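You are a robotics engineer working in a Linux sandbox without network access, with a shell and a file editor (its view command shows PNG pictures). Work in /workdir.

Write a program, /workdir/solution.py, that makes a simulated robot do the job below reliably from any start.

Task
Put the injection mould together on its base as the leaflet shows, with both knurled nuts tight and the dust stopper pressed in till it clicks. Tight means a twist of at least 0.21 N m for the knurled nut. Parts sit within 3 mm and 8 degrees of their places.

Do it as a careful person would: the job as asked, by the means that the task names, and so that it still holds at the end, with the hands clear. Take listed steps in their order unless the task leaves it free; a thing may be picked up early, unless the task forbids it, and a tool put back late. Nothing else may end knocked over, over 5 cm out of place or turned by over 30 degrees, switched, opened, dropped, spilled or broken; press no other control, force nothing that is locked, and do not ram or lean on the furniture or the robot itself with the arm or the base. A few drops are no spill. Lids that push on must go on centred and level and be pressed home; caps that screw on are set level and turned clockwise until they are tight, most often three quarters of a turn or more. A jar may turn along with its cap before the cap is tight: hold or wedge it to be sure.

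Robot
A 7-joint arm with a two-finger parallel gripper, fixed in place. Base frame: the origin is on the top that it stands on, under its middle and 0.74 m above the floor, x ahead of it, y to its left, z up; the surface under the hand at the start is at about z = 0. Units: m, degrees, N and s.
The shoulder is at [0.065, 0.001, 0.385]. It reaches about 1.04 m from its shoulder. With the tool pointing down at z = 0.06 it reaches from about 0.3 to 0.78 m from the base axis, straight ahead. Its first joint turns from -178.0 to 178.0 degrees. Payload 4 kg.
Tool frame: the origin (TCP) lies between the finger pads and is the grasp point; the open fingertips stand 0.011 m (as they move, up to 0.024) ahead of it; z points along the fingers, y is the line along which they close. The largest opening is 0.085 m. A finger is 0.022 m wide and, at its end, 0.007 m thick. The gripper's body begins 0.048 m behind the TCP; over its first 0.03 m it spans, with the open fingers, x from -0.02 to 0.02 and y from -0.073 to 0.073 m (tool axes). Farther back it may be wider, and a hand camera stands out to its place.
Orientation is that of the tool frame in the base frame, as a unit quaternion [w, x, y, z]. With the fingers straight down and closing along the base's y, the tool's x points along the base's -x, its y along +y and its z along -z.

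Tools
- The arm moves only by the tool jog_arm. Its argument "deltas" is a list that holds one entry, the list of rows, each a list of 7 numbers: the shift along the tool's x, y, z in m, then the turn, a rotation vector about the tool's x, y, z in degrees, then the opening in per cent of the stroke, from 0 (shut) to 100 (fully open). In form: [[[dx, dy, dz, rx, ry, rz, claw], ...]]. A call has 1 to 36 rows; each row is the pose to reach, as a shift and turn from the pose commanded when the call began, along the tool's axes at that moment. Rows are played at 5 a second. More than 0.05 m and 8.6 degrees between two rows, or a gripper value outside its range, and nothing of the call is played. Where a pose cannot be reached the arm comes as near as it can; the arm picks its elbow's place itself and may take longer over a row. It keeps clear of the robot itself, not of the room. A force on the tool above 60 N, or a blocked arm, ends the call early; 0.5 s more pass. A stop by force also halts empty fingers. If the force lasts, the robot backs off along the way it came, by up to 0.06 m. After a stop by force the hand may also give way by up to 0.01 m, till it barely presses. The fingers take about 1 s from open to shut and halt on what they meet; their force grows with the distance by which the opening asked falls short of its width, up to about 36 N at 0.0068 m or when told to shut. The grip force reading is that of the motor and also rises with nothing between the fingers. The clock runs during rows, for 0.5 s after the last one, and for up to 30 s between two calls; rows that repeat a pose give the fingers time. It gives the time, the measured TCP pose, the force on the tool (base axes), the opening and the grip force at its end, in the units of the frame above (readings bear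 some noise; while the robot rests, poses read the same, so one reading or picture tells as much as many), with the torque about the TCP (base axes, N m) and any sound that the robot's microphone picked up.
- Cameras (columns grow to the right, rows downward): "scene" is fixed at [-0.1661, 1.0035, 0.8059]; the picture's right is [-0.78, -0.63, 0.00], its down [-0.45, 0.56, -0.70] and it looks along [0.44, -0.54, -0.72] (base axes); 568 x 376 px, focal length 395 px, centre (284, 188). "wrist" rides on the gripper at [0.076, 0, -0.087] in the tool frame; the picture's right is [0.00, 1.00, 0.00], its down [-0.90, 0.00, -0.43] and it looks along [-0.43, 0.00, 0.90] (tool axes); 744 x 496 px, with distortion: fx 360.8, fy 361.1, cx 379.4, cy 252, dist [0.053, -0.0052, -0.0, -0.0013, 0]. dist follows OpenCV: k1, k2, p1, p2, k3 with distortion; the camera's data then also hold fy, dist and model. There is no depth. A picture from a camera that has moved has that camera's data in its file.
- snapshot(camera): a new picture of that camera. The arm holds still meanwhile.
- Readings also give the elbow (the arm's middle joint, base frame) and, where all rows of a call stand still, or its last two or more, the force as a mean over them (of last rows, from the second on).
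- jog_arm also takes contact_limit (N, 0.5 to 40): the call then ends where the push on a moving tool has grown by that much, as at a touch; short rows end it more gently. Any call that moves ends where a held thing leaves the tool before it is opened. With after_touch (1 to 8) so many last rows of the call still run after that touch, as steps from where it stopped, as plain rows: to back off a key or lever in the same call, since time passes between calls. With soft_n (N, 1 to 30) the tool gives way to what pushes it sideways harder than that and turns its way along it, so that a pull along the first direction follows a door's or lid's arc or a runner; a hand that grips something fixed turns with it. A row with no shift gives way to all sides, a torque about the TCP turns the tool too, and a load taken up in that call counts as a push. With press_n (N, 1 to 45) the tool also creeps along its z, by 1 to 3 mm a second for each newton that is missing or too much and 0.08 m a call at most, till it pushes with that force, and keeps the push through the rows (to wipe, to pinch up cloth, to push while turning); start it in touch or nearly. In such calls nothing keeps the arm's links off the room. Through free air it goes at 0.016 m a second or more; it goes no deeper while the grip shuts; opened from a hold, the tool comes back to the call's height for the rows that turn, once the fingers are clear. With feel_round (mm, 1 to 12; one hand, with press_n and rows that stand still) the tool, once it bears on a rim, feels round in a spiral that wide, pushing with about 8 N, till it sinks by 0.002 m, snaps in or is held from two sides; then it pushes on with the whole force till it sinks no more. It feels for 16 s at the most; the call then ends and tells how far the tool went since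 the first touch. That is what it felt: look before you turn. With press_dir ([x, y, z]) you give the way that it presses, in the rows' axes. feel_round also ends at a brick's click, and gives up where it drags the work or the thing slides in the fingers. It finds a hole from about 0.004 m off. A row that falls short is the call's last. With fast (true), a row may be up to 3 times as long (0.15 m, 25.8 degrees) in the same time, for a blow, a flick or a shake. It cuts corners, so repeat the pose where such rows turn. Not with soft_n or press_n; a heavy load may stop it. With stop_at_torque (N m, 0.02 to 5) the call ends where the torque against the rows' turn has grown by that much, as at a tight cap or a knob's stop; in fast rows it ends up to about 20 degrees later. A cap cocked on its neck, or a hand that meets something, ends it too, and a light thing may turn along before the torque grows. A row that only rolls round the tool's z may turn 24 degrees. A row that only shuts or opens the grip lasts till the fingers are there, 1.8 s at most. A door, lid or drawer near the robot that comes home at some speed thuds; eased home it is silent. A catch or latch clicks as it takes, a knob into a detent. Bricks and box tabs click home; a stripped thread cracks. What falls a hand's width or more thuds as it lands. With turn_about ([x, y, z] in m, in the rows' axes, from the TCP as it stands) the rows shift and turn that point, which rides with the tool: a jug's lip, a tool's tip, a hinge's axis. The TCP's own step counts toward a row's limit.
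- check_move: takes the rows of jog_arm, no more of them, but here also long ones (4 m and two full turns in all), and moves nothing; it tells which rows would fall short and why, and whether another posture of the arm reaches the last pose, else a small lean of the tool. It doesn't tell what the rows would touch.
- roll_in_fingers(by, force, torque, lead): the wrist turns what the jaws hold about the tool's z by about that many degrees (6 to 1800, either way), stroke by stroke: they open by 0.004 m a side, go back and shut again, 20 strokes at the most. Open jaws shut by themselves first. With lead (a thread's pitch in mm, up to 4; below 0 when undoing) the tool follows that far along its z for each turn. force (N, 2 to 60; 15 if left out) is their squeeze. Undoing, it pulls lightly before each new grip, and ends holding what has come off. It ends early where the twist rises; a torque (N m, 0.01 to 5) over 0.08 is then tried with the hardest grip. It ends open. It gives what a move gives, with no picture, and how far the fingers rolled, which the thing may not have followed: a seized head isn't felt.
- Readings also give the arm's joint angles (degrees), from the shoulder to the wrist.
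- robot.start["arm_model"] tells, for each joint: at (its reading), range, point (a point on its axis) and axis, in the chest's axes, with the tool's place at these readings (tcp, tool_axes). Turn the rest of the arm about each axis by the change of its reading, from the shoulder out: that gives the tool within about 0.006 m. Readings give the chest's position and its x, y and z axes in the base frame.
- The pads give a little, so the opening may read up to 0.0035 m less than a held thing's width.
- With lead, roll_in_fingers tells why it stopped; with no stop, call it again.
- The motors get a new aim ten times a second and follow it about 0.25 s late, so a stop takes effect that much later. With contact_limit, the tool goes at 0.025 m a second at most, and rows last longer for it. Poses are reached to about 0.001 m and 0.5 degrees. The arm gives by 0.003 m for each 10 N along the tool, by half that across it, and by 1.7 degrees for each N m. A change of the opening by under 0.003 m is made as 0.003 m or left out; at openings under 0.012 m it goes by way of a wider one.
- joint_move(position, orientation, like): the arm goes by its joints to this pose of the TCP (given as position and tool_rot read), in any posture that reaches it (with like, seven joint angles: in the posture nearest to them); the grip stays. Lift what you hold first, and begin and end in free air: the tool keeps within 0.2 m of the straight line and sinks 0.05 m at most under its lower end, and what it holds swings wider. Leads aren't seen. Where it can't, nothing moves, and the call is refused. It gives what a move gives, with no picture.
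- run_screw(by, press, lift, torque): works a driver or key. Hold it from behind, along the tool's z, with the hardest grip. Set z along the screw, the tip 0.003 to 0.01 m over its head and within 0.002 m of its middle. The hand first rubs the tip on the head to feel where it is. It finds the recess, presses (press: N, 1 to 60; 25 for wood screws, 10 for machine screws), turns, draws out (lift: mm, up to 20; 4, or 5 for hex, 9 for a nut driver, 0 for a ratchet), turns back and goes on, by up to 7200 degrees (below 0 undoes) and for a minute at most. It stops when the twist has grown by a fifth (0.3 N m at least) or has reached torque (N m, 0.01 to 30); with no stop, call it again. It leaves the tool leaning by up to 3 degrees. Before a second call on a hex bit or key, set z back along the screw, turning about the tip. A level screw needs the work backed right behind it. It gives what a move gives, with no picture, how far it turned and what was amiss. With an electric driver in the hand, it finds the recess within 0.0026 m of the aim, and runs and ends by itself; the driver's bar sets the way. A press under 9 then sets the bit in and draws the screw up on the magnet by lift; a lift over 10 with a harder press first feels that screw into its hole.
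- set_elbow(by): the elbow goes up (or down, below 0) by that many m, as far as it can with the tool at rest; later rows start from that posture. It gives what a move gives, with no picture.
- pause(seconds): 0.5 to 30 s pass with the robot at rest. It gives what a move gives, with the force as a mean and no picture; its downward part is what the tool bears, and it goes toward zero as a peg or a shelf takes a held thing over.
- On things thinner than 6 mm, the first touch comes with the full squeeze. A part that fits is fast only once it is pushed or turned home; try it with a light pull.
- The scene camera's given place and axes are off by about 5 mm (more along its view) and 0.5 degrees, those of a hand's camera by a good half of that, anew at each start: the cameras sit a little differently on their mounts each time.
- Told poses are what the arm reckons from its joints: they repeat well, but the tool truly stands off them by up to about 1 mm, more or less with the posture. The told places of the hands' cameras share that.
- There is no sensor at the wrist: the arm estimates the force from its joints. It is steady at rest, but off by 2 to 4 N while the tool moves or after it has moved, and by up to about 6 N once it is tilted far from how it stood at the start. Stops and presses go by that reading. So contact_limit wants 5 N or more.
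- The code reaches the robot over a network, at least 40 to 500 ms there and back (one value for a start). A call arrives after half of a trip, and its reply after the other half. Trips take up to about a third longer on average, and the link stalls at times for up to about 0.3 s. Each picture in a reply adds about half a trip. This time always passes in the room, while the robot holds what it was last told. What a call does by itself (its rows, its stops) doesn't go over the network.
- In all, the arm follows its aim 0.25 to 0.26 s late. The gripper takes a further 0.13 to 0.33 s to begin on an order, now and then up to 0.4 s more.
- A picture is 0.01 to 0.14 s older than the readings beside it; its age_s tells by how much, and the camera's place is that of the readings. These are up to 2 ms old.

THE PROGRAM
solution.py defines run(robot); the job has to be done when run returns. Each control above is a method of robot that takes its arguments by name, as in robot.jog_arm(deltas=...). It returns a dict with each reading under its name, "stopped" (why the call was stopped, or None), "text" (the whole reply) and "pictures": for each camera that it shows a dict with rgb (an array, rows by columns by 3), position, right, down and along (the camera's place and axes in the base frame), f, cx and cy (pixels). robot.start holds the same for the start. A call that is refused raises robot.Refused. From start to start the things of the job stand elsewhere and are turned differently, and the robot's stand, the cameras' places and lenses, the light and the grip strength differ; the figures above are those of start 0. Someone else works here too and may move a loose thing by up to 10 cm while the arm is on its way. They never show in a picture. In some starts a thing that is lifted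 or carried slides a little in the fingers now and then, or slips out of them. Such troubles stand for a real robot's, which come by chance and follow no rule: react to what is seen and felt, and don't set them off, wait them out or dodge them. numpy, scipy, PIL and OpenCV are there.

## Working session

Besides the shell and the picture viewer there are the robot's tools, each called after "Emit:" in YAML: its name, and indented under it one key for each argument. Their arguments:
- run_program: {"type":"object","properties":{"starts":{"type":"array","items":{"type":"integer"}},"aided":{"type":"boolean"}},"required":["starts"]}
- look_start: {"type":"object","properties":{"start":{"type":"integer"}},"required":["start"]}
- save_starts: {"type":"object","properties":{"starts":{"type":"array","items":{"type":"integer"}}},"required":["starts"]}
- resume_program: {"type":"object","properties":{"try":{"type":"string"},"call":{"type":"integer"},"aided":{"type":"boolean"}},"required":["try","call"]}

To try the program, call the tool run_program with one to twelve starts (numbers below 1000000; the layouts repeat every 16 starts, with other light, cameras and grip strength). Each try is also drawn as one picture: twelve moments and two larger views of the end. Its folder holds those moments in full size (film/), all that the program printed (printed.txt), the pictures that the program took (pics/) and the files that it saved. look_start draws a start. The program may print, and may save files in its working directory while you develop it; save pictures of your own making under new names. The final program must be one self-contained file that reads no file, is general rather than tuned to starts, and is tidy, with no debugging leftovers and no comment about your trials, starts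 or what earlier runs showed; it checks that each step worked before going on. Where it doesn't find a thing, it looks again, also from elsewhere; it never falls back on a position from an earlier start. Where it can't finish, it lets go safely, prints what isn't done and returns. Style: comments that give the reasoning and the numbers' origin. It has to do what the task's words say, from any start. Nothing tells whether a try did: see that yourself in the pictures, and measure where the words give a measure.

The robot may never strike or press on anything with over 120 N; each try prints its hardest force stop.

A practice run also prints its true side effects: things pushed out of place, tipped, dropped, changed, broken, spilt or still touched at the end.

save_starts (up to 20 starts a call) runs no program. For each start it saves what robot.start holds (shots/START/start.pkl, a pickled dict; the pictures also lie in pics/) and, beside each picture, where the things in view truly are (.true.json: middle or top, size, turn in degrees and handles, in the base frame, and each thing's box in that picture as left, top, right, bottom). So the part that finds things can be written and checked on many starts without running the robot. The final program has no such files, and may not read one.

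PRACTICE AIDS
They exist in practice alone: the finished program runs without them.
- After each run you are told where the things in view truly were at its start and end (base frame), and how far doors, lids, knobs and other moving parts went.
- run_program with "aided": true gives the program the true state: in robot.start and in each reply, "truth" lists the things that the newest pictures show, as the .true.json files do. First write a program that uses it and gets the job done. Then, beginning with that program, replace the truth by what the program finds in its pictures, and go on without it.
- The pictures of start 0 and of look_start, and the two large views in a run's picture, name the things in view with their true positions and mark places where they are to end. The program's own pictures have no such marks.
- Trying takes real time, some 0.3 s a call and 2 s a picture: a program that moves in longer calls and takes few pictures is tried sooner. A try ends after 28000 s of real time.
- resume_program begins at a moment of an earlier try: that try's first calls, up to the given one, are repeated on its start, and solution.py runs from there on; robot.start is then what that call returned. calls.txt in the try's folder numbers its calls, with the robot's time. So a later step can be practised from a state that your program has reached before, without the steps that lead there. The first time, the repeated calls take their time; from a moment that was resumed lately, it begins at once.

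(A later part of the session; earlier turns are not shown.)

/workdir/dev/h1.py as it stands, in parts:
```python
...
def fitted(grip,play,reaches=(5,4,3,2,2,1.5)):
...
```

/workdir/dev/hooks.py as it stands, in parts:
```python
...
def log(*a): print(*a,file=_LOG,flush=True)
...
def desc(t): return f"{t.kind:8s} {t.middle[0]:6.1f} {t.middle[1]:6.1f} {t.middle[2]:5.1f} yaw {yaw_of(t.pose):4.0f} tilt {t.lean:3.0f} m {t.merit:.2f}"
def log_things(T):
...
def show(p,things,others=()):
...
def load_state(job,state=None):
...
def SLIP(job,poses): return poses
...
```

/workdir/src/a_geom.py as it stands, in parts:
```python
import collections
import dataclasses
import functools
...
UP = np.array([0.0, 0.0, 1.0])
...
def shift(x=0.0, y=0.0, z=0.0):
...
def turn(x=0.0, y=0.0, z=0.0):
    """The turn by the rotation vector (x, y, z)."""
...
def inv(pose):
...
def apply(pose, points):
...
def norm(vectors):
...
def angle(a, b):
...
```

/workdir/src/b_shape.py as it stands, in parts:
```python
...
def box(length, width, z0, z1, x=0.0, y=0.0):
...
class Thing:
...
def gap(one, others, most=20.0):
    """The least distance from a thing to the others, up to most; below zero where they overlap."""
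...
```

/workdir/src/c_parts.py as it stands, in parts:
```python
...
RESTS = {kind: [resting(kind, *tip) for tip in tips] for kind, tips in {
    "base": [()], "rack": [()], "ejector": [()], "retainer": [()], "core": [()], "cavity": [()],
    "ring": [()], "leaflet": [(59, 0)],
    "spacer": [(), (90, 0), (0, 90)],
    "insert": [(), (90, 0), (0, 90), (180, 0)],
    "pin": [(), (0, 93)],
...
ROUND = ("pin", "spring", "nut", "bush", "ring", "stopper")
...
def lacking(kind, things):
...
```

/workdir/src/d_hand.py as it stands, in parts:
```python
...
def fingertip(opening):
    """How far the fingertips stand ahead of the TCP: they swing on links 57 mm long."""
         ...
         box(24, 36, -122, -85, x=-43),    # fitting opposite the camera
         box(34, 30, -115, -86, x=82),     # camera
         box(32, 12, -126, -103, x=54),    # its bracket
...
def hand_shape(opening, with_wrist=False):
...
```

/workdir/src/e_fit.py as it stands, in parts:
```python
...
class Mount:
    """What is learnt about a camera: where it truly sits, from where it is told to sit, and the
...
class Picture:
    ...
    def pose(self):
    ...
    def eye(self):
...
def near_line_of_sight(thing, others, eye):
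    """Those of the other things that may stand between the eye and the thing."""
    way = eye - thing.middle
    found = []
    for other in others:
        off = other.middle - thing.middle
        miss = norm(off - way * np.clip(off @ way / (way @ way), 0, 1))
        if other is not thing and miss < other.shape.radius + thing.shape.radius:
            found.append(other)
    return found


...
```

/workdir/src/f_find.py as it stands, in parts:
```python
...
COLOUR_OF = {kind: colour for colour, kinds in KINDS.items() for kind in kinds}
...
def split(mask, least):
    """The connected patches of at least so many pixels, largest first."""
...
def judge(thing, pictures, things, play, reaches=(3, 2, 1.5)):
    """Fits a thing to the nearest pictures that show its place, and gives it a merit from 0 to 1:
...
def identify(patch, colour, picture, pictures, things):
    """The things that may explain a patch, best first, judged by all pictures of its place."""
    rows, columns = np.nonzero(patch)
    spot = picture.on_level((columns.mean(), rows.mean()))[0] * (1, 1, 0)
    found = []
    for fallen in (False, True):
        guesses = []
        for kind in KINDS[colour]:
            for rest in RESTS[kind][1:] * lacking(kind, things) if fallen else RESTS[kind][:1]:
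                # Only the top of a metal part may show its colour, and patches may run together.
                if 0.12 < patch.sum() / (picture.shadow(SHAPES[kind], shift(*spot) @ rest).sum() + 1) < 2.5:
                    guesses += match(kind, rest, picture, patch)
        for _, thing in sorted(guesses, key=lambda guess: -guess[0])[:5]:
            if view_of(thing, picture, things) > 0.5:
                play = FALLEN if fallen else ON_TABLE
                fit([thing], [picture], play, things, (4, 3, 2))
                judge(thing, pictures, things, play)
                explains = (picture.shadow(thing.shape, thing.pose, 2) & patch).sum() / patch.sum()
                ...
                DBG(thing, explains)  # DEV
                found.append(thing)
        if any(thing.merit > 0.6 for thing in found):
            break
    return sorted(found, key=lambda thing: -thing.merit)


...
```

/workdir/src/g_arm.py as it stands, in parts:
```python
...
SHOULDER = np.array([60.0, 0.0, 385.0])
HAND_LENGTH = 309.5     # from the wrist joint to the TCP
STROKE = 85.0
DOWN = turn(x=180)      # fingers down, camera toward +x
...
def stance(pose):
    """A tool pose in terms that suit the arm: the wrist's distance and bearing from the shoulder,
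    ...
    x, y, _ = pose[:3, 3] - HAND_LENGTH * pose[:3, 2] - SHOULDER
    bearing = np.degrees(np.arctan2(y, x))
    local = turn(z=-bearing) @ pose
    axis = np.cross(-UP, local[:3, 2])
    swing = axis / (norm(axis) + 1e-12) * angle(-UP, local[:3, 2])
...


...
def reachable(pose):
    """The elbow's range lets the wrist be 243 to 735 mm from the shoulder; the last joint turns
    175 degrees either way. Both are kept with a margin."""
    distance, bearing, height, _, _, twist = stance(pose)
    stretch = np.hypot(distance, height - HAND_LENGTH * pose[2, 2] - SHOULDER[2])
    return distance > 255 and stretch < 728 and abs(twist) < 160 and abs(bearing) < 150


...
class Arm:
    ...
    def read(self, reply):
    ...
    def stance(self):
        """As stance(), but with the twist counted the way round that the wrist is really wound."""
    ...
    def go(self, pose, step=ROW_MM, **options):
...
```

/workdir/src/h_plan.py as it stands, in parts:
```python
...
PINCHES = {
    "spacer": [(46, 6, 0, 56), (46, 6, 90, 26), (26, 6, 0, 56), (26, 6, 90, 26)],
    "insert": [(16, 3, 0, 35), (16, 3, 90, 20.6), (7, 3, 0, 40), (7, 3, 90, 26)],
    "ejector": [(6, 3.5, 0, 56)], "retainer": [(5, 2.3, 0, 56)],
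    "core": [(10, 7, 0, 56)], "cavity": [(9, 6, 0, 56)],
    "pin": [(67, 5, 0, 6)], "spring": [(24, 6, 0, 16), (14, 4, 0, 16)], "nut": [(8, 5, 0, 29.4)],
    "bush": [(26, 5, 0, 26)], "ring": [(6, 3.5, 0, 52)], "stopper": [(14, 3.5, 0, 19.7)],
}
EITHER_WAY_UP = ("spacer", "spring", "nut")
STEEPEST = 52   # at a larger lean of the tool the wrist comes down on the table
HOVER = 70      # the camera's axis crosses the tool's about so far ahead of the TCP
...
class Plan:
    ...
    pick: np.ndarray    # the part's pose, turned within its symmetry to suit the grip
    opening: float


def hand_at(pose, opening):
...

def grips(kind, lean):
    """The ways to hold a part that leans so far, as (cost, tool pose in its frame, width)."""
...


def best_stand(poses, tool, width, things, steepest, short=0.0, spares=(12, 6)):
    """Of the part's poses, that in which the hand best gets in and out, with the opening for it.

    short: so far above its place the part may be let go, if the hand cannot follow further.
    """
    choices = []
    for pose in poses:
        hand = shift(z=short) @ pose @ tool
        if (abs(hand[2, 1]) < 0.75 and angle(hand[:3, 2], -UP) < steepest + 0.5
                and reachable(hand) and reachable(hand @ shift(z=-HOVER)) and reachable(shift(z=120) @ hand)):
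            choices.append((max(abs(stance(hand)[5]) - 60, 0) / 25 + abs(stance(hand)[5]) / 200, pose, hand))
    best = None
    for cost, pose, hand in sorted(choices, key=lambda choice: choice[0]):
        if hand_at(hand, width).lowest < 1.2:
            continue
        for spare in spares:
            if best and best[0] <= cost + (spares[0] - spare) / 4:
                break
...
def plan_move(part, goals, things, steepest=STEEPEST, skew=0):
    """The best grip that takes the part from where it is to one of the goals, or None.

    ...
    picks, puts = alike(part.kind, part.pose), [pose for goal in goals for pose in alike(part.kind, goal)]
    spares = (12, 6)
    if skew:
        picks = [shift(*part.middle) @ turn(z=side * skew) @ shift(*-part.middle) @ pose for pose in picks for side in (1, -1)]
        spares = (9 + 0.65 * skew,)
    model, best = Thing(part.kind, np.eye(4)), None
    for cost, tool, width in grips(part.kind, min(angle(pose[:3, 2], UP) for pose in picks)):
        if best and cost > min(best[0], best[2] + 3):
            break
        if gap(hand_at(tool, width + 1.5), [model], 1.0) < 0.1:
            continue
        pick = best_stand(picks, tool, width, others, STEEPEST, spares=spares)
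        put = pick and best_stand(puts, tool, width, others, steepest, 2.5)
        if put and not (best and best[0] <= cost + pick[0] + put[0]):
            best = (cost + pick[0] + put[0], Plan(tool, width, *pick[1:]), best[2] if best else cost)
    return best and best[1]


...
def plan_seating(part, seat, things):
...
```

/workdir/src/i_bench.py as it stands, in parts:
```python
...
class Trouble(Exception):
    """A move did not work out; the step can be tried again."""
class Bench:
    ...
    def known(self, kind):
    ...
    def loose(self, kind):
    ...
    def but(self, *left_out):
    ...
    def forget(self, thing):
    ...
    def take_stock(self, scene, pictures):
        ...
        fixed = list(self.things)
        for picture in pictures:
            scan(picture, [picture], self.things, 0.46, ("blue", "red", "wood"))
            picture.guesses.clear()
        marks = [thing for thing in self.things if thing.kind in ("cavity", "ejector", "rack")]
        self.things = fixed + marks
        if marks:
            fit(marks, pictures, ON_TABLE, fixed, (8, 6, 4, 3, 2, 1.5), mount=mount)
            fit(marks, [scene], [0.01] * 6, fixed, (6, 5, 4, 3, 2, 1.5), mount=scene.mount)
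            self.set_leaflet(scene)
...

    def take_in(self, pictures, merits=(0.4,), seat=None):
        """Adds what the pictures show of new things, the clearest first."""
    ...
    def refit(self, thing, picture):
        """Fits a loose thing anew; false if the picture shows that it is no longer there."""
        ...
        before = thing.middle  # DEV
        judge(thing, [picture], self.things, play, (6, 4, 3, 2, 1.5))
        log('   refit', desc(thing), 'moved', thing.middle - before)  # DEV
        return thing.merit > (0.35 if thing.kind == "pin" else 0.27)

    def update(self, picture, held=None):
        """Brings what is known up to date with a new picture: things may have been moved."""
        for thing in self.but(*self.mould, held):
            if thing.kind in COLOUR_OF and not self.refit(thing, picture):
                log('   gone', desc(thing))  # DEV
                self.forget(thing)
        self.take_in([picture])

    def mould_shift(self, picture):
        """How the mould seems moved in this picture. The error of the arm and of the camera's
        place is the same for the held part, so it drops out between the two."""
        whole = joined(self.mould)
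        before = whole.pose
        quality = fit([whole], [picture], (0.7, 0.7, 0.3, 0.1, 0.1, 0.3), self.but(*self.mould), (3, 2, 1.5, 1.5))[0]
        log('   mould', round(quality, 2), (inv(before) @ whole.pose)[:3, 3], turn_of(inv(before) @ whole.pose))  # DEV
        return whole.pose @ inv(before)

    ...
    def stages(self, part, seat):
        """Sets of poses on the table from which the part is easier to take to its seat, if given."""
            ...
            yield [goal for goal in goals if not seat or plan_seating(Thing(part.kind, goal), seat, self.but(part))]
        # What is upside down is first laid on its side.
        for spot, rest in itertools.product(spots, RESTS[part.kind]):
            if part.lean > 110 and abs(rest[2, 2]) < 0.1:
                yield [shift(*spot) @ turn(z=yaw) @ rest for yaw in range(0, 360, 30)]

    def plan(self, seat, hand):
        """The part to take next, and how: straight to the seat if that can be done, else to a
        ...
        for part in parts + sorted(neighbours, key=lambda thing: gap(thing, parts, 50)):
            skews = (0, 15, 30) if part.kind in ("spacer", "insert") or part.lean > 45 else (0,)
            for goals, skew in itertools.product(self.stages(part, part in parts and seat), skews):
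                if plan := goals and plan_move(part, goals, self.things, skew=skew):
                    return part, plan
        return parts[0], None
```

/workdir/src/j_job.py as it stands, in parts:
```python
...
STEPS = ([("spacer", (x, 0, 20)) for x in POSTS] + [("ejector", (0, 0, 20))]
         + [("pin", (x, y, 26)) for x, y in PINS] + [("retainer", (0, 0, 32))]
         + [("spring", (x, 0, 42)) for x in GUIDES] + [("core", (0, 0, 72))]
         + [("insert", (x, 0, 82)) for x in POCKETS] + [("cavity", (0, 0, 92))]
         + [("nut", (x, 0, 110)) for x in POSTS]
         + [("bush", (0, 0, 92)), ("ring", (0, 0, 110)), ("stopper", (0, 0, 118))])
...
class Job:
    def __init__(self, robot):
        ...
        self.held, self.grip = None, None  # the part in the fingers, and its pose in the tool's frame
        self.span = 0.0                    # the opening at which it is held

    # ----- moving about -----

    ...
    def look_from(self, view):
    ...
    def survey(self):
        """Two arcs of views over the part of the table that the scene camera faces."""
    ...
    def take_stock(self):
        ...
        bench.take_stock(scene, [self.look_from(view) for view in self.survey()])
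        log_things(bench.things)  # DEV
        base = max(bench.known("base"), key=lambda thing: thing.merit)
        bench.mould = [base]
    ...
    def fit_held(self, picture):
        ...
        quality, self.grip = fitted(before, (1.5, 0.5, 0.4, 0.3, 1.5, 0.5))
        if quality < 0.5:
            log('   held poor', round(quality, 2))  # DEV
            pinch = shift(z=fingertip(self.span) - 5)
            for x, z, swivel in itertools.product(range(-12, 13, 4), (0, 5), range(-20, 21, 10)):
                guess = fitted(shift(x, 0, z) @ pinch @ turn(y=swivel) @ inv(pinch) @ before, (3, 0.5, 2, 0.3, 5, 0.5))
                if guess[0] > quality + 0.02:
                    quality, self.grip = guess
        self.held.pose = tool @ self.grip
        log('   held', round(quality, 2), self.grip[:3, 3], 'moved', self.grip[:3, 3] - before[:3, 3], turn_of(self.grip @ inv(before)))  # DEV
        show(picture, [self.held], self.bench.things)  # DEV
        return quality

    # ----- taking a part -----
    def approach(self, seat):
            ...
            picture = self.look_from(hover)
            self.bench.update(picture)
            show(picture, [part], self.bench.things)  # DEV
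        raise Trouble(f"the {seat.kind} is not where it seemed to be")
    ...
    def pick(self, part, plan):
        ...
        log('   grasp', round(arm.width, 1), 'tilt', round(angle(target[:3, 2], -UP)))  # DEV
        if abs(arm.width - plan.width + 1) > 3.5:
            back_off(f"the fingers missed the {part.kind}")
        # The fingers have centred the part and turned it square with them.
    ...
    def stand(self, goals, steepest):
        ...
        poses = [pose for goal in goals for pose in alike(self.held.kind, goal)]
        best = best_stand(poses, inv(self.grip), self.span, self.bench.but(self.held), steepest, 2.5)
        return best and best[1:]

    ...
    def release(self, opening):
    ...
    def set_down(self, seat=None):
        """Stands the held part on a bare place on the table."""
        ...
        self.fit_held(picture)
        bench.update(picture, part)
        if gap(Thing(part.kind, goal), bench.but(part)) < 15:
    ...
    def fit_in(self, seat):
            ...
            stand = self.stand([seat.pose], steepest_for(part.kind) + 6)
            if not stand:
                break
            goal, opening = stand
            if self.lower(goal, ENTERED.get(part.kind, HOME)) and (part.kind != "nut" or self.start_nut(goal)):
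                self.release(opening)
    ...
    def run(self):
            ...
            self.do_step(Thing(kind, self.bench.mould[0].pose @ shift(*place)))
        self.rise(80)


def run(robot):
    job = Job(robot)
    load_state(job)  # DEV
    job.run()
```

View /tmp/a.png

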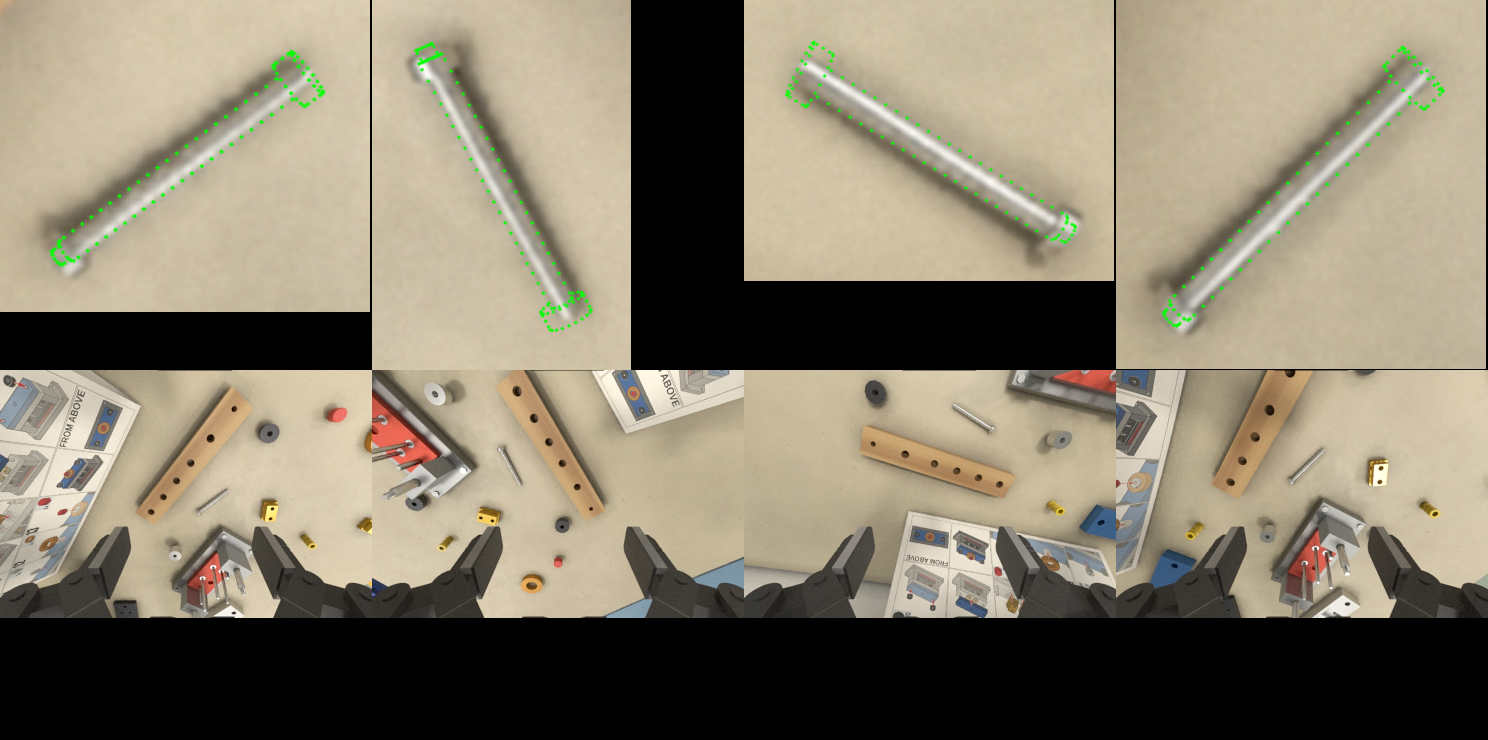

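```bash
cd /workdir && cat > /tmp/ed.py <<'E'
def sub(f,a,b):
    p=f'/workdir/src/{f}.py'; s=open(p).read(); assert s.count(a)==1,(f,s.count(a),a[:60]); open(p,'w').write(s.replace(a,b))
E
cp /tmp/ed.py dev/ed.py; python - <<'E'
exec(open('/workdir/dev/ed.py').read())
sub('h_plan','''    "pin": [(67, 5, 0, 6)], "spring": [(24, 6, 0, 16), (14, 4, 0, 16)], "nut": [(8, 5, 0, 29.4)],
    "bush": [(26, 5, 0, 26)], "ring": [(6, 3.5, 0, 52)], "stopper": [(14, 3.5, 0, 19.7)],
''','''    "pin": [(67, 5, 0, 6), (38, 5, 0, 6), (22, 5, 0, 6)],
    "spring": [(24, 6, 0, 16), (14, 4, 0, 16)], "nut": [(8, 5, 0, 29.4)],
    "bush": [(26, 5, 0, 26), (30, 3, 0, 26), (22, 3, 0, 26)], "ring": [(6, 3.5, 0, 52)],
    "stopper": [(14, 3.5, 0, 19.7), (17, 3, 0, 19.7), (11, 3, 0, 19.7)],
''')
sub('h_plan','STEEPEST = 52 ','STEEPEST = 53 ')
sub('h_plan','''    found = []
    for (rank, (height, depth, yaw, width)), tilt, shallower, aside in itertools.product(
            enumerate(PINCHES[kind]), np.arange(-135, 136, 7.5), (0, 2), (0, 2.5, -2.5, 6.5, -6.5)):
        if abs(abs(tilt) - lean) <= STEEPEST:
''','''    # Leaning pads come down on the table with a corner, so a lying part is taken near that corner.
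    asides = np.arange(-8.5, 9, 2.125) if lean > 15 else (0, 2.5, -2.5, 6.5, -6.5)
    found = []
    for (rank, (height, depth, yaw, width)), tilt, shallower, aside in itertools.product(
            enumerate(PINCHES[kind]), np.arange(-180, 180, 7.5), (0, 2), asides):
        if abs(abs(tilt) - lean) <= STEEPEST:
''')
sub('h_plan','''        if gap(hand_at(tool, width + 1.5), [model], 1.0) < 0.1:
            continue
        pick = best_stand(picks, tool, width, others, STEEPEST, spares=spares)
''','''        if (max(hand_at(pose @ tool, width).lowest for pose in picks[:4]) < 1.2 and part.lean > 15
                or gap(hand_at(tool, width + 1.5), [model], 1.0) < 0.1):
            continue
        pick = best_stand(picks, tool, width, others, STEEPEST, spares=spares)
''')
sub('d_hand','box(34, 30, -115, -86, x=82),     # camera','box(42, 38, -115, -82, x=82),     # camera, with 4 mm to spare')
sub('g_arm','''    """The elbow's range lets the wrist be 243 to 735 mm from the shoulder; the last joint turns
    175 degrees either way. Both are kept with a margin."""
    distance, bearing, height, _, _, twist = stance(pose)
    stretch = np.hypot(distance, height - HAND_LENGTH * pose[2, 2] - SHOULDER[2])
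    return distance > 255 and stretch < 728 and abs(twist) < 160 and abs(bearing) < 150
''','''    """The elbow's range lets the wrist be 243 to 735 mm from the shoulder; the wrist bends by 117
    and twists by 175 degrees either way. All are kept with a margin."""
    distance, bearing, height, _, _, twist = stance(pose)
    rise = height - HAND_LENGTH * pose[2, 2] - SHOULDER[2]
    stretch = np.hypot(distance, rise)
    if not (distance > 255 and stretch < 728 and abs(twist) < 160 and abs(bearing) < 150):
        return False
    slope = np.arctan2(rise, distance) - np.arccos((FOREARM ** 2 + stretch ** 2 - UPPER_ARM ** 2) / (2 * FOREARM * stretch))
    return angle(apply(turn(z=bearing), (np.cos(slope), 0, np.sin(slope))), pose[:3, 2]) < 112
''')
sub('g_arm','HAND_LENGTH = 309.5 ','UPPER_ARM, FOREARM = 421.0, 315.0\nHAND_LENGTH = 309.5 ')
# identification: the best guess of each kind, fallen or not
sub('f_find','''                found.append(thing)
        if any(thing.merit > 0.6 for thing in found):
            break
    return sorted(found, key=lambda thing: -thing.merit)
''','''                found.append(thing)
    best = {thing.kind: thing for thing in sorted(found, key=lambda thing: thing.merit)}
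    return sorted(best.values(), key=lambda thing: -thing.merit)
''')
sub('f_find','"""The things that may explain a patch, best first, judged by all pictures of its place."""','"""The best guess of each kind at what a patch shows, judged by all pictures of its place."""')
sub('i_bench','''        judge(thing, [picture], self.things, play, (6, 4, 3, 2, 1.5))
        log('   refit', desc(thing), 'moved', thing.middle - before)  # DEV
        return thing.merit > (0.35 if thing.kind == "pin" else 0.27)

    def update(self, picture, held=None):
        """Brings what is known up to date with a new picture: things may have been moved."""
        for thing in self.but(*self.mould, held):
            if thing.kind in COLOUR_OF and not self.refit(thing, picture):
                log('   gone', desc(thing))  # DEV
                self.forget(thing)
        self.take_in([picture])
''','''        judge(thing, [picture], self.things, play, (6, 4, 3, 2, 1.5))
        if thing.kind == "pin" and thing.lean > 80:  # its head is told from its tip only from near
            other = Thing("pin", shift(*thing.middle) @ turn(z=180) @ shift(*-thing.middle) @ thing.pose)
            if judge(other, [picture], self.but(thing), play, (6, 4, 3, 2, 1.5)) > thing.merit + 0.03:
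                thing.pose, thing.merit = other.pose, other.merit
            log('   ends', round(thing.merit, 2), round(other.merit, 2))  # DEV
        log('   refit', desc(thing), 'moved', thing.middle - before)  # DEV
        return thing.merit > (0.35 if thing.kind == "pin" and thing.lean < 5 else 0.27)

    def update(self, pictures, held=None, merits=(0.4,), seat=None):
        """Brings what is known up to date with new pictures: things may have been moved."""
        for picture in pictures:
            for thing in self.but(*self.mould, held):
                off = picture.eye - thing.middle
                # A grazing view from afar places a thing badly.
                if thing.kind in COLOUR_OF and norm(off[:2]) < 2 * off[2] + 100 and not self.refit(thing, picture):
                    log('   gone', desc(thing))  # DEV
                    self.forget(thing)
        self.take_in(pictures, merits, seat)
''')
sub('i_bench','def take_in(self, pictures, merits=(0.4,), seat=None):','def take_in(self, pictures, merits, seat=None):')
sub('i_bench','''        # What is upside down is first laid on its side.
        for spot, rest in itertools.product(spots, RESTS[part.kind]):
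            if part.lean > 110 and abs(rest[2, 2]) < 0.1:
                yield [shift(*spot) @ turn(z=yaw) @ rest for yaw in range(0, 360, 30)]
''','''        # What is upside down or hemmed in is first laid on its side, so that it can be stood up there.
        for spot, rest in itertools.product(spots, RESTS[part.kind]):
            if part.lean > 15 and abs(rest[2, 2]) < 0.1:
                goals = [shift(*spot) @ turn(z=yaw) @ rest for yaw in range(0, 360, 30)]
                upright = [shift(*spot) @ turn(z=yaw) for yaw in ([0] if part.kind in ROUND else range(0, 180, 30))]
                yield [goal for goal in goals if not seat or plan_move(Thing(part.kind, goal), upright, self.but(part))]
''')
sub('j_job','''            for picture in pictures:
                bench.update(picture)
                picture.guesses.clear()
            bench.take_in(pictures, seat=seat)
        if lacking(kind, bench.things):
            pictures += [self.look_from(view) for view in self.survey()]
            bench.take_in(pictures, (0.5, 0.4, 0.3), seat)
''','''            bench.update(pictures, None, (0.5, 0.4, 0.33), seat)
        if lacking(kind, bench.things):
            pictures += [self.look_from(view) for view in self.survey()]
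            bench.take_in(pictures, (0.5, 0.4, 0.3), seat)
''')
sub('j_job','self.bench.update(picture)\n','self.bench.update([picture])\n')
sub('j_job','bench.update(picture, part)','bench.update([picture], part)')
sub('j_job','''        if quality < 0.5:
            log('   held poor', round(quality, 2))  # DEV
            pinch = shift(z=fingertip(self.span) - 5)
            for x, z, swivel in itertools.product(range(-12, 13, 4), (0, 5), range(-20, 21, 10)):
                guess = fitted(shift(x, 0, z) @ pinch @ turn(y=swivel) @ inv(pinch) @ before, (3, 0.5, 2, 0.3, 5, 0.5))
                if guess[0] > quality + 0.02:
                    quality, self.grip = guess
''','''        if quality < 0.62:  # it may have slid too far for the fit to follow
            log('   held poor', round(quality, 2))  # DEV
            pinch = shift(z=fingertip(self.span) - 5)
            slides = [shift(x, 0, z) @ pinch @ turn(y=swivel) @ inv(pinch) for x, z, swivel
                      in itertools.product(range(-15, 16, 3), range(-3, 22, 3), range(-30, 31, 10))]
            best = max((fitted(slide @ before, (3, 0.5, 3, 0.3, 5, 0.5)) for slide in slides), key=lambda guess: guess[0])
            if best[0] > quality + 0.06:
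                quality, self.grip = best
''')
E
cat > dev/h3.py <<'E'
exec(open('/workdir/dev/eng.py').read())
exec(open('/workdir/dev/hooks.py').read().split('def save_state')[1].join(['def save_state','']).split('def SLIP')[0])
STATE=None
class J: pass
def state(run,n):
    j=J(); j.bench=Bench(); j.arm=J(); j.arm.mount=Mount(); load_state(j,open(f'/workdir/runs/{run}/state{n:02d}.pkl','rb').read()); return j.bench
def seat_of(b,n=None):
    kind,place=STEPS[len(b.mould)-1 if n is None else n]; return Thing(kind,b.mould[0].pose@shift(*place))
def pdesc(part,plan):
    if not plan: return desc(part)+' NONE'
    h=plan.pick@plan.tool; tip=apply(plan.tool,(0,0,fingertip(plan.width)))
    return desc(part)+f' pick {stance(h).round()} tip {tip.round(1)} tilt {angle(-plan.tool[:3,2],UP):.0f} low {hand_at(h,plan.width).lowest:.1f} op {plan.opening}'
if __name__=='__main__' and len(sys.argv)==1:
  for run,n in (('018_start0',18),('018_start2',18),('018_start4',6)):
    b=state(run,n); seat=seat_of(b)
    if run[-1]=='4':
        b.loose('pin')[0].pose=shift(632,-164)@turn(z=-61)@RESTS['pin'][1]
    t0=time.time(); part,plan=b.plan(seat,np.zeros(3)); print(run,pdesc(part,plan),bool(plan_seating(part,seat,b.things)),round(time.time()-t0,1))
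E
OMP_NUM_THREADS=1 python dev/h3.py
```

```text
Still running in the background as job /tmp/bash_jobs.1000/d16496ec1dab (pid 6990).
```

```bash
cd /workdir && kill -- -$(cat /tmp/bash_jobs.1000/d16496ec1dab/pid); cat /tmp/bash_jobs.1000/d16496ec1dab/stdout; cat > /tmp/p1.py <<'E'
import sys; sys.argv.append('x')
exec(open('/workdir/dev/h3.py').read())
import cProfile,pstats
b=state('018_start0',18); seat=seat_of(b)
part=b.loose('stopper')[0]; print(desc(part))
print(len(grips('stopper',89)))
t0=time.time()
cProfile.run('plan=plan_seating(part,seat,b.things)','/tmp/prof'); print(pdesc(part,plan),time.time()-t0)
pstats.Stats('/tmp/prof').sort_stats('cumtime').print_stats(14)
E
OMP_NUM_THREADS=1 timeout 300 python /tmp/p1.py | cut -c1-170
```

```text
stopper    205.7  297.8   9.7 yaw    61 tilt   87 m 0.66
1512
stopper    205.7  297.8   9.7 yaw    61 tilt   87 m 0.66 NONE 2.585279703140259
Sun Jan  3 00:34:39 2027    /tmp/prof

         1641216 function calls (1641024 primitive calls) in 2.585 seconds

   Ordered by: cumulative time
   List reduced from 112 to 14 due to restriction <14>

   ncalls  tottime  percall  cumtime  percall filename:lineno(function)
        1    0.000    0.000    2.585    2.585 {built-in method builtins.exec}
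        1    0.000    0.000    2.584    2.584 <string>:1(<module>)
        1    0.000    0.000    2.584    2.584 /workdir/src/h_plan.py:127(plan_seating)
        1    0.004    0.004    2.584    2.584 /workdir/src/h_plan.py:97(plan_move)
     1103    0.014    0.000    2.158    0.002 /workdir/src/h_plan.py:66(best_stand)
     1847    0.384    0.000    1.949    0.001 /workdir/src/b_shape.py:113(gap)
    75553    0.848    0.000    0.848    0.000 {method 'reduce' of 'numpy.ufunc' objects}
     6764    0.238    0.000    0.798    0.000 /workdir/src/b_shape.py:85(distance)
    18095    0.007    0.000    0.340    0.000 {method 'all' of 'numpy.ndarray' objects}
    42149    0.331    0.000    0.337    0.000 /workdir/src/a_geom.py:41(apply)
     6768    0.003    0.000    0.311    0.000 {method 'max' of 'numpy.ndarray' objects}
    33762    0.021    0.000    0.308    0.000 /workdir/src/a_geom.py:45(norm)
```

```bash
cd /workdir && python - <<'E'
exec(open('/workdir/dev/ed.py').read())
sub('h_plan','''def best_stand(poses, tool, width, things, steepest, short=0.0, spares=(12, 6)):
    """Of the part's poses, that in which the hand best gets in and out, with the opening for it.

    short: so far above its place the part may be let go, if the hand cannot follow further.
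    """
    choices = []
    for pose in poses:
        hand = shift(z=short) @ pose @ tool
        if (abs(hand[2, 1]) < 0.75 and angle(hand[:3, 2], -UP) < steepest + 0.5
                and reachable(hand) and reachable(hand @ shift(z=-HOVER)) and reachable(shift(z=120) @ hand)):
            choices.append((max(abs(stance(hand)[5]) - 60, 0) / 25 + abs(stance(hand)[5]) / 200, pose, hand))
    best = None
    for cost, pose, hand in sorted(choices, key=lambda choice: choice[0]):
        if hand_at(hand, width).lowest < 1.2:
            continue
        for spare in spares:
''','''def stands(poses, tool, width, steepest, short=0.0):
    """Those of the part's poses in which the hand comes from above and stays clear of the table,
    each with the hand's pose.

    short: so far above its place the part may be let go, if the hand cannot follow further.
    """
    poses = np.reshape(poses, (-1, 4, 4))
    hands = shift(z=short) @ poses @ tool
    fine = (abs(hands[:, 2, 1]) < 0.75) & (-hands[:, 2, 2] > np.cos(np.radians(steepest + 0.5)))
    fine[fine] = (hand_shape(round(width), True).points @ hands[fine, 2, :3].T + hands[fine, 2, 3] > 1.2).all(0)
    return list(zip(poses[fine], hands[fine]))


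def best_stand(stands, width, things, spares=(12, 6)):
    """Of these stands, that in which the hand best gets in and out: (cost, pose, opening)."""
    twists = [abs(stance(hand)[5]) for _, hand in stands]
    best = None
    for twist, (pose, hand) in sorted(zip(twists, stands), key=lambda choice: choice[0]):
        cost = max(twist - 60, 0) / 25 + twist / 200
        if best and best[0] <= cost:
            break
        if not all(map(reachable, (hand, hand @ shift(z=-HOVER), shift(z=120) @ hand))):
            continue
        for spare in spares:
''')
sub('h_plan','''        if (max(hand_at(pose @ tool, width).lowest for pose in picks[:4]) < 1.2 and part.lean > 15
                or gap(hand_at(tool, width + 1.5), [model], 1.0) < 0.1):
            continue
        pick = best_stand(picks, tool, width, others, STEEPEST, spares=spares)
        put = pick and best_stand(puts, tool, width, others, steepest, 2.5)
''','''        here, there = stands(picks, tool, width, STEEPEST), stands(puts, tool, width, steepest, 2.5)
        if not (here and there and gap(hand_at(tool, width + 1.5), [model], 1.0) > 0.1):
            continue
        pick = best_stand(here, width, others, spares)
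        put = pick and best_stand(there, width, others)
''')
sub('j_job','''        best = best_stand(poses, inv(self.grip), self.span, self.bench.but(self.held), steepest, 2.5)
''','''        best = best_stand(stands(poses, inv(self.grip), self.span, steepest, 2.5), self.span, self.bench.but(self.held))
''')
sub('i_bench','''            for goals, skew in itertools.product(self.stages(part, part in parts and seat), skews):
                if plan := goals and plan_move(part, goals, self.things, skew=skew):
                    return part, plan
''','''            for goals in filter(None, self.stages(part, part in parts and seat)):
                for skew in skews:
                    if plan := plan_move(part, goals, self.things, skew=skew):
                        return part, plan
''')
sub('i_bench','''skews = (0, 15, 30) if part.kind in ("spacer", "insert") or part.lean > 45 else (0,)''','''skews = (0, 15, 30) if part.kind in ("spacer", "insert") else (0,)''')
E
OMP_NUM_THREADS=1 timeout 400 python -u dev/h3.py
```

```text
018_start0 stopper    205.7  297.8   9.7 yaw    61 tilt   87 m 0.66 NONE False 41.5
018_start2 stopper    373.6   32.9  10.0 yaw   180 tilt  180 m 0.62 pick [316. -38.  27.  42.  17. 112.] tip [-2.2 -0.  10.2] tilt 135 low 2.0 op 31.7 False 19.2
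018_start4 pin        632.0 -164.0   4.8 yaw   119 tilt   93 m 0.71 pick [607. -17.  27.   2.   2. -44.] tip [ 3. -0. 38.] tilt 90 low 1.3 op 18 False 4.2
```

```bash
cd /workdir && python - <<'E'
exec(open('/workdir/dev/ed.py').read())
sub('i_bench','''skews = (0, 15, 30) if part.kind in ("spacer", "insert") else (0,)''','''skews = (0, 15, 30) if part.kind in ("spacer", "insert") or 15 < part.lean < 165 else (0,)''')
sub('h_plan','''    spares = (12, 6)
    if skew:
        picks = [shift(*part.middle) @ turn(z=side * skew) @ shift(*-part.middle) @ pose for pose in picks for side in (1, -1)]
        spares = (9 + 0.65 * skew,)
''','''    if skew:
        picks = [shift(*part.middle) @ turn(z=side * skew) @ shift(*-part.middle) @ pose for pose in picks for side in (1, -1)]
''')
sub('h_plan','''        pick = best_stand(here, width, others, spares)
''','''        # Askew, the part is wider between the pads.
        between = apply(inv(here[0][1]) @ part.pose, part.shape.points)
        askew = 2 * np.abs(between[np.abs(between[:, 0]) < 13, 1]).max(initial=width / 2) - width
        pick = best_stand(here, width, others, (askew + 9,) if skew else (12, 6))
''')
sub('h_plan','def best_stand(stands, width, things, spares=(12, 6)):','def best_stand(stands, width, things, spares=(12, 6)):')
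sub('j_job','''        if abs(arm.width - plan.width + 1) > 3.5:
''','''        if not plan.width - 4.5 < arm.width < max(plan.width + 2.5, plan.opening - 10):
''')
E
OMP_NUM_THREADS=1 timeout 400 python -u dev/h3.py
```

```text
018_start0 stopper    205.7  297.8   9.7 yaw    61 tilt   87 m 0.66 pick [311.  65.  33.  -1.  -2. 157.] tip [-1.  -0.   2.5] tilt 90 low 7.9 op 29.04820726343427 False 26.4
018_start2 stopper    373.6   32.9  10.0 yaw   180 tilt  180 m 0.62 pick [316. -38.  27.  42.  17. 112.] tip [-2.2 -0.  10.2] tilt 135 low 2.0 op 31.7 False 18.4
018_start4 pin        632.0 -164.0   4.8 yaw   119 tilt   93 m 0.71 pick [688. -34.  27.  40.  26. 123.] tip [ 3.9 -0.  13.9] tilt 45 low 1.8 op 57.278800962143414 False 1.5
```

```bash
cd /workdir && python - <<'E'
exec(open('/workdir/dev/ed.py').read())
s=open('src/h_plan.py').read()
a=s.index('def grips('); b=s.index('def stands(')
s=s[:a]+'''def grips(kind, *leans):
    """The ways to hold a part while it leans by these angles: (cost, tool pose in its frame, width)."""
    # Leaning pads come down on the table with a corner, so a lying part is taken near that corner.
    asides = np.linspace(-8.5, 8.5, 9) if max(leans) > 15 else (0, 2.5, -2.5, 6.5, -6.5)
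    found = []
    for (rank, (height, depth, yaw, width)), tilt, shallower, aside in itertools.product(
            enumerate(PINCHES[kind]), np.arange(-180, 180, 7.5), (0, 2), asides):
        tool_leans = [abs(abs(tilt) - lean) for lean in leans]
        if max(tool_leans) <= STEEPEST:
            tool = (shift(z=height) @ turn(z=yaw) @ turn(y=tilt) @ DOWN
                    @ shift(aside, 0, depth - shallower - fingertip(width)))
            cost = sum(tool_leans) / 16 + 1.5 * rank + shallower * (1 if depth > 3 else 2) + abs(aside) / 3
            found.append((cost, tool, width))
    return sorted(found, key=lambda grip: grip[0])


'''+s[b:]
open('src/h_plan.py','w').write(s)
sub('h_plan','''    for cost, tool, width in grips(part.kind, min(angle(pose[:3, 2], UP) for pose in picks)):
''','''    leans = [min(angle(pose[:3, 2], UP) for pose in poses) for poses in (picks, puts)]
    for cost, tool, width in grips(part.kind, *leans):
''')
sub('h_plan','''        if best and cost > min(best[0], best[2] + 3):
''','''        if best and cost > min(best.cost, first + 3):
''')
sub('h_plan','''        if put and not (best and best[0] <= cost + pick[0] + put[0]):
            best = (cost + pick[0] + put[0], Plan(tool, width, *pick[1:]), best[2] if best else cost)
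    return best and best[1]
''','''        if put and not (best and best.cost <= cost + pick[0] + put[0]):
            best, first = Plan(tool, width, *pick[1:], cost + pick[0] + put[0]), min(first, cost)
    return best
''')
sub('h_plan','model, best = Thing(part.kind, np.eye(4)), None','model, best, first = Thing(part.kind, np.eye(4)), None, np.inf')
sub('h_plan','    opening: float\n','    opening: float\n    cost: float\n')
sub('i_bench','''            skews = (0, 15, 30) if part.kind in ("spacer", "insert") or 15 < part.lean < 165 else (0,)
            for goals in filter(None, self.stages(part, part in parts and seat)):
                for skew in skews:
                    if plan := plan_move(part, goals, self.things, skew=skew):
                        return part, plan
''','''            for goals in filter(None, self.stages(part, part in parts and seat)):
                # Fingers that come askew do for a part that is only shifted, not turned over.
                shifted = abs(part.lean - angle(goals[0][:3, 2], UP)) < 30
                turns = part.kind in ("spacer", "insert") or part.lean > 15
                plans = {skew: plan_move(part, goals, self.things, skew=skew)
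                         for skew in ((0, 15, 30, 45) if shifted and turns else (0,))}
                if skews := [skew for skew in plans if plans[skew]]:
                    return part, plans[min(skews, key=lambda skew: plans[skew].cost + (skew / 10) ** 1.5 + 3 * bool(skew))]
''')
E
OMP_NUM_THREADS=1 timeout 400 python -u dev/h3.py
```

```text
018_start0 stopper    205.7  297.8   9.7 yaw    61 tilt   87 m 0.66 pick [ 281.   59.   30.    5.   -9. -152.] tip [-3.7 -0.  12.4] tilt 98 low 4.1 op 36.00965709619563 False 24.5
018_start2 stopper    373.6   32.9  10.0 yaw   180 tilt  180 m 0.62 pick [399. -24.  28.  29.  23. -51.] tip [ 0.6 -0.  11.8] tilt 142 low 1.5 op 31.7 False 12.9
018_start4 pin        632.0 -164.0   4.8 yaw   119 tilt   93 m 0.71 pick [607. -17.  27.   2.   2. -44.] tip [ 3. -0. 38.] tilt 90 low 1.3 op 18 False 2.6
```

```bash
cd /workdir && python - <<'E'
exec(open('/workdir/dev/ed.py').read())
sub('a_geom','import collections\n','import contextlib\n')
sub('j_job','''        self.span = 0.0                    # the opening at which it is held
''','''        self.span = 0.0                    # the opening at which it is held
        self.spreads = itertools.cycle((1.0, 1.25, 1.6))  # each new survey looks from other places
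''')
sub('j_job','''        bearing = np.degrees(np.arctan2(y, x))
        arcs = [[(reach, np.clip(bearing + off, -100, 100), height, 0, swing, 0) for off in offs]
''','''        bearing, spread = np.degrees(np.arctan2(y, x)), next(self.spreads)
        arcs = [[(reach, np.clip(bearing + spread * off, -100, 100), height, 0, swing, 0) for off in offs]
''')
sub('j_job','''        log_things(bench.things)  # DEV
        base = max(''','''        for _ in range(2):
            if not bench.known("base"):
                bench.take_in([self.look_from(view) for view in self.survey()], (0.5, 0.3))
        if not bench.known("base"):
            raise Trouble("the mould's base is not in sight")
        log_things(bench.things)  # DEV
        base = max(''')
sub('j_job','''        self.held.pose = tool @ self.grip
        log('   held',''','''        self.held.pose, self.held.merit = tool @ self.grip, quality
        log('   held',''')
sub('j_job','''        show(picture, [self.held], self.bench.things)  # DEV
        return quality
''','''        show(picture, [self.held], self.bench.things)  # DEV
''')
sub('j_job','''            if not stand:
                break
            goal, opening = stand
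''','''            if not stand or part.merit < 0.4:  # no way in, or no telling how it sits in the fingers
                break
            goal, opening = stand
''')
sub('j_job','''        self.rise(80)


def run(robot):
    job = Job(robot)
    load_state(job)  # DEV
    job.run()
''','''
    def stand_back(self):
        """Puts down what may still be held, and takes the hand clear."""
        if self.held:
            with contextlib.suppress(Trouble):
                self.set_down()
        if self.held:  # there is no bare place for it, so it is lowered onto what lies below
            self.arm.go(shift(z=-self.held.lowest - 3) @ self.arm.pose, 3, contact_limit=7)
            self.release(self.span + 10)
        self.rise(80)


def run(robot):
    job = Job(robot)
    load_state(job)  # DEV
    try:
        job.run()
        print("The mould is together, both nuts are tight and the stopper has clicked in.")
    except (Trouble, robot.Refused) as trouble:
        left = [kind for kind, _ in STEPS[max(len(job.bench.mould) - 1, 0):]]
        print(f"Stopped: {trouble}. Not done: {', '.join(left)}.")
    job.stand_back()
''')
E
grep -n collections src/*.py; python dev/build.py
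```

```text
(no output)
```

Emit:
run_program:
  starts: [0,2,4,8]

```text
start 0: the program ran to its end; ended at 1953 s after 910 calls; force stops 0; side effects: none; picture: runs/019_start0/film.png
truly, at the start (base frame, m): ejector plate middle [0.435, 0.539, 0.006], turned 32.0 degrees; retainer plate middle [0.129, 0.391, 0.005], turned 122.0 degrees; core plate middle [0.117, 0.577, 0.01], turned -98.0 degrees; cavity plate middle [0.259, 0.628, 0.009], turned 129.0 degrees; ejector pin middle [0.399, 0.372, 0.048], turned -107.0 degrees; ejector pin middle [0.387, 0.334, 0.048], turned -107.0 degrees; ejector pin middle [0.376, 0.296, 0.048], turned -107.0 degrees; ejector pin middle [0.364, 0.257, 0.048], turned -107.0 degrees; spacer block middle [0.237, 0.823, 0.026], turned -75.0 degrees; core insert middle [0.165, 0.28, 0.01], turned 136.0 degrees; spacer block middle [0.344, 0.835, 0.026], turned 131.0 degrees; return spring middle [0.409, 0.07, 0.015], turned 104.0 degrees; core insert middle [0.351, 0.077, 0.01], turned 54.0 degrees; sprue bush middle [0.387, 0.447, 0.017], turned 36.0 degrees; locating ring middle [0.001, 0.285, 0.006], turned -67.0 degrees; knurled nut middle [0.259, 0.252, 0.008], turned -126.0 degrees
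truly, at the end (base frame, m): ejector plate middle [0.235, 0.424, 0.026], turned 90.0 degrees; retainer plate middle [0.235, 0.424, 0.037], turned 90.0 degrees; core plate middle [0.235, 0.424, 0.082], turned -90.0 degrees; cavity plate middle [0.235, 0.424, 0.101], turned 90.0 degrees; spacer block middle [0.235, 0.354, 0.046], turned -90.0 degrees; spacer block middle [0.235, 0.494, 0.046], turned 90.0 degrees; sprue bush middle [0.235, 0.424, 0.109], turned 51.0 degrees; locating ring middle [0.235, 0.424, 0.116], turned -84.0 degrees; knurled nut middle [0.235, 0.354, 0.118], turned -105.0 degrees; knurled nut middle [0.235, 0.494, 0.118], turned -95.0 degrees; dust stopper middle [0.234, 0.418, 0.134], turned -159.0 degrees
Trying again: the spacer slipped from the fingers.
Trying again: it found no way there; nothing moved.
Trying again: it found no way there; nothing moved.
Trying again: the spacer slipped from the fingers.
Trying again: the spacer slipped from the fingers.
Trying again: there is no stopper in sight.
Trying again: there is no stopper in sight.
Trying again: there is no stopper in sight.
Trying again: there is no stopper in sight.
Trying again: there is no stopper in sight.
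Trying again: there is no stopper in sight.
Trying again: there is no stopper in sight.
Stopped: the stopper could not be put in. Not done: stopper.

start 2: the program ran to its end; ended at 592 s after 285 calls; force stops 0; side effects: none; picture: runs/019_start2/film.png
truly, at the start (base frame, m): ejector plate middle [0.849, 0.207, 0.006], turned 91.0 degrees; retainer plate middle [0.464, 0.301, 0.005], turned 127.0 degrees; core plate middle [0.541, 0.388, 0.01], turned 154.0 degrees; cavity plate middle [0.684, 0.209, 0.009], turned -133.0 degrees; ejector pin middle [0.408, -0.052, 0.048], turned -128.0 degrees; ejector pin middle [0.383, -0.083, 0.048], turned -128.0 degrees; ejector pin middle [0.358, -0.114, 0.048], turned -128.0 degrees; ejector pin middle [0.333, -0.146, 0.048], turned -128.0 degrees; spacer block middle [0.674, 0.416, 0.026], turned 137.0 degrees; return spring middle [0.59, 0.13, 0.015], turned -173.0 degrees; core insert middle [0.246, -0.024, 0.01], turned -44.0 degrees; spacer block middle [0.582, 0.022, 0.026], turned -109.0 degrees; return spring middle [0.54, -0.115, 0.015], turned 92.0 degrees; core insert middle [0.312, 0.017, 0.01], turned -62.0 degrees; sprue bush middle [0.48, -0.178, 0.017], turned 58.0 degrees; locating ring middle [0.405, -0.324, 0.006], turned -18.0 degrees
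truly, at the end (base frame, m): ejector plate middle [0.466, 0.134, 0.026], turned 45.0 degrees; retainer plate middle [0.423, 0.168, 0.02], turned -135.0 degrees; core plate middle [0.541, 0.388, 0.01], turned 154.0 degrees; cavity plate middle [0.684, 0.209, 0.009], turned -133.0 degrees; ejector pin middle [0.472, 0.108, 0.063], turned -103.0 degrees; ejector pin middle [0.455, 0.12, 0.063], turned -166.0 degrees; ejector pin middle [0.476, 0.139, 0.063], turned -78.0 degrees; ejector pin middle [0.482, 0.156, 0.064], turned -139.0 degrees; spacer block middle [0.516, 0.183, 0.046], turned 45.0 degrees; return spring middle [0.59, 0.13, 0.015], turned -173.0 degrees; core insert middle [0.246, -0.024, 0.01], turned -44.0 degrees; spacer block middle [0.416, 0.084, 0.046], turned -129.0 degrees; return spring middle [0.54, -0.115, 0.015], turned 92.0 degrees; core insert middle [0.312, 0.017, 0.01], turned -62.0 degrees; sprue bush middle [0.48, -0.178, 0.017], turned 58.0 degrees; locating ring middle [0.405, -0.324, 0.006], turned -18.0 degrees
Trying again: there is no room to put down the retainer.
Trying again: there is no room to put down the retainer.
Trying again: there is no room to put down the retainer.
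Trying again: there is no room to put down the retainer.
Trying again: there is no room to put down the retainer.
Trying again: there is no room to put down the retainer.
Trying again: there is no room to put down the retainer.
Stopped: the retainer could not be put in. Not done: retainer, spring, spring, core, insert, insert, cavity, nut, nut, bush, ring, stopper.

start 4: the program ran to its end; ended at 1653 s after 662 calls; force stops 0; side effects: none; picture: runs/019_start4/film.png
truly, at the start (base frame, m): ejector plate middle [0.257, 0.323, 0.006], turned -74.0 degrees; retainer plate middle [0.337, 0.113, 0.005], turned -12.0 degrees; core plate middle [0.274, -0.111, 0.01], turned 124.0 degrees; cavity plate middle [0.466, 0.182, 0.009], turned 133.0 degrees; ejector pin middle [0.644, -0.047, 0.048], turned -50.0 degrees; ejector pin middle [0.67, -0.078, 0.048], turned -50.0 degrees; ejector pin middle [0.696, -0.109, 0.048], turned -50.0 degrees; ejector pin middle [0.721, -0.139, 0.048], turned -50.0 degrees; spacer block middle [0.514, 0.032, 0.026], turned 76.0 degrees; return spring middle [0.574, 0.057, 0.015], turned 55.0 degrees; core insert middle [0.592, -0.27, 0.01], turned 80.0 degrees; spacer block middle [0.226, 0.049, 0.026], turned -171.0 degrees; return spring middle [0.506, -0.344, 0.015], turned 178.0 degrees; core insert middle [0.512, -0.467, 0.01], turned 143.0 degrees; sprue bush middle [0.539, -0.069, 0.017], turned -165.0 degrees; locating ring middle [0.69, -0.452, 0.006], turned -2.0 degrees
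truly, at the end (base frame, m): ejector plate middle [0.468, -0.135, 0.026], turned 135.0 degrees; retainer plate middle [0.468, -0.135, 0.037], turned -45.0 degrees; core plate middle [0.467, -0.135, 0.082], turned 135.0 degrees; cavity plate middle [0.467, -0.135, 0.101], turned 135.0 degrees; spacer block middle [0.517, -0.185, 0.046], turned -45.0 degrees; spacer block middle [0.418, -0.085, 0.046], turned 135.0 degrees; sprue bush middle [0.468, -0.135, 0.109], turned -167.0 degrees; locating ring middle [0.468, -0.134, 0.116], turned -16.0 degrees; knurled nut middle [0.517, -0.185, 0.118], turned 125.0 degrees; knurled nut middle [0.418, -0.086, 0.118], turned -63.0 degrees; dust stopper middle [0.468, -0.135, 0.129], turned -3.0 degrees; pin block middle [0.715, -0.132, 0.012], turned -50.0 degrees; leaflet middle [0.739, 0.136, 0.133], turned -45.0 degrees
Trying again: the spacer slipped from the fingers.
Trying again: the retainer is no longer there.
Trying again: the stopper slipped from the fingers.
The mould is together, both nuts are tight and the stopper has clicked in.

start 8: the program ran to its end; ended at 1089 s after 430 calls; force stops 0; side effects: none; picture: runs/019_start8/film.png
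truly, at the start (base frame, m): ejector plate middle [0.413, 0.161, 0.006], turned 11.0 degrees; retainer plate middle [0.521, 0.001, 0.005], turned 46.0 degrees; core plate middle [0.216, -0.158, 0.01], turned -57.0 degrees; cavity plate middle [0.266, 0.123, 0.009], turned -25.0 degrees; ejector pin middle [0.597, -0.08, 0.048], turned -20.0 degrees; ejector pin middle [0.634, -0.094, 0.048], turned -20.0 degrees; ejector pin middle [0.672, -0.107, 0.048], turned -20.0 degrees; ejector pin middle [0.71, -0.121, 0.048], turned -20.0 degrees; spacer block middle [0.157, 0.305, 0.026], turned 146.0 degrees; return spring middle [0.587, 0.104, 0.015], turned 63.0 degrees; core insert middle [0.445, 0.061, 0.01], turned 160.0 degrees; spacer block middle [0.383, 0.373, 0.026], turned 58.0 degrees; return spring middle [0.62, -0.216, 0.015], turned -155.0 degrees; core insert middle [0.452, -0.371, 0.01], turned -12.0 degrees; sprue bush middle [0.589, -0.011, 0.017], turned 172.0 degrees; locating ring middle [0.45, -0.269, 0.006], turned 22.0 degrees
truly, at the end (base frame, m): ejector plate middle [0.432, -0.099, 0.026], turned -45.0 degrees; retainer plate middle [0.521, 0.001, 0.005], turned 46.0 degrees; core plate middle [0.216, -0.158, 0.01], turned -57.0 degrees; cavity plate middle [0.266, 0.123, 0.009], turned -25.0 degrees; ejector pin middle [0.351, -0.224, 0.005], turned -156.0 degrees; ejector pin middle [0.469, -0.103, 0.035], turned -60.0 degrees; ejector pin middle [0.454, -0.105, 0.064], turned -30.0 degrees; ejector pin middle [0.499, -0.097, 0.022], turned 155.0 degrees; spacer block middle [0.383, -0.05, 0.046], turned -45.0 degrees; return spring middle [0.587, 0.104, 0.015], turned 63.0 degrees; core insert middle [0.445, 0.061, 0.01], turned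 160.0 degrees; spacer block middle [0.482, -0.149, 0.046], turned -45.0 degrees; return spring middle [0.62, -0.216, 0.015], turned -155.0 degrees; core insert middle [0.452, -0.371, 0.01], turned -12.0 degrees; sprue bush middle [0.589, -0.011, 0.017], turned 172.0 degrees; locating ring middle [0.45, -0.269, 0.006], turned 22.0 degrees
Trying again: there is no pin in sight.
Trying again: the pin slipped from the fingers.
Trying again: the pin slipped from the fingers.
Trying again: there is no room to put down the pin.
Trying again: there is no room to put down the pin.
Trying again: there is no room to put down the pin.
Trying again: there is no room to put down the pin.
Stopped: the pin could not be put in. Not done: pin, pin, pin, retainer, spring, spring, core, insert, insert, cavity, nut, nut, bush, ring, stopper.
```

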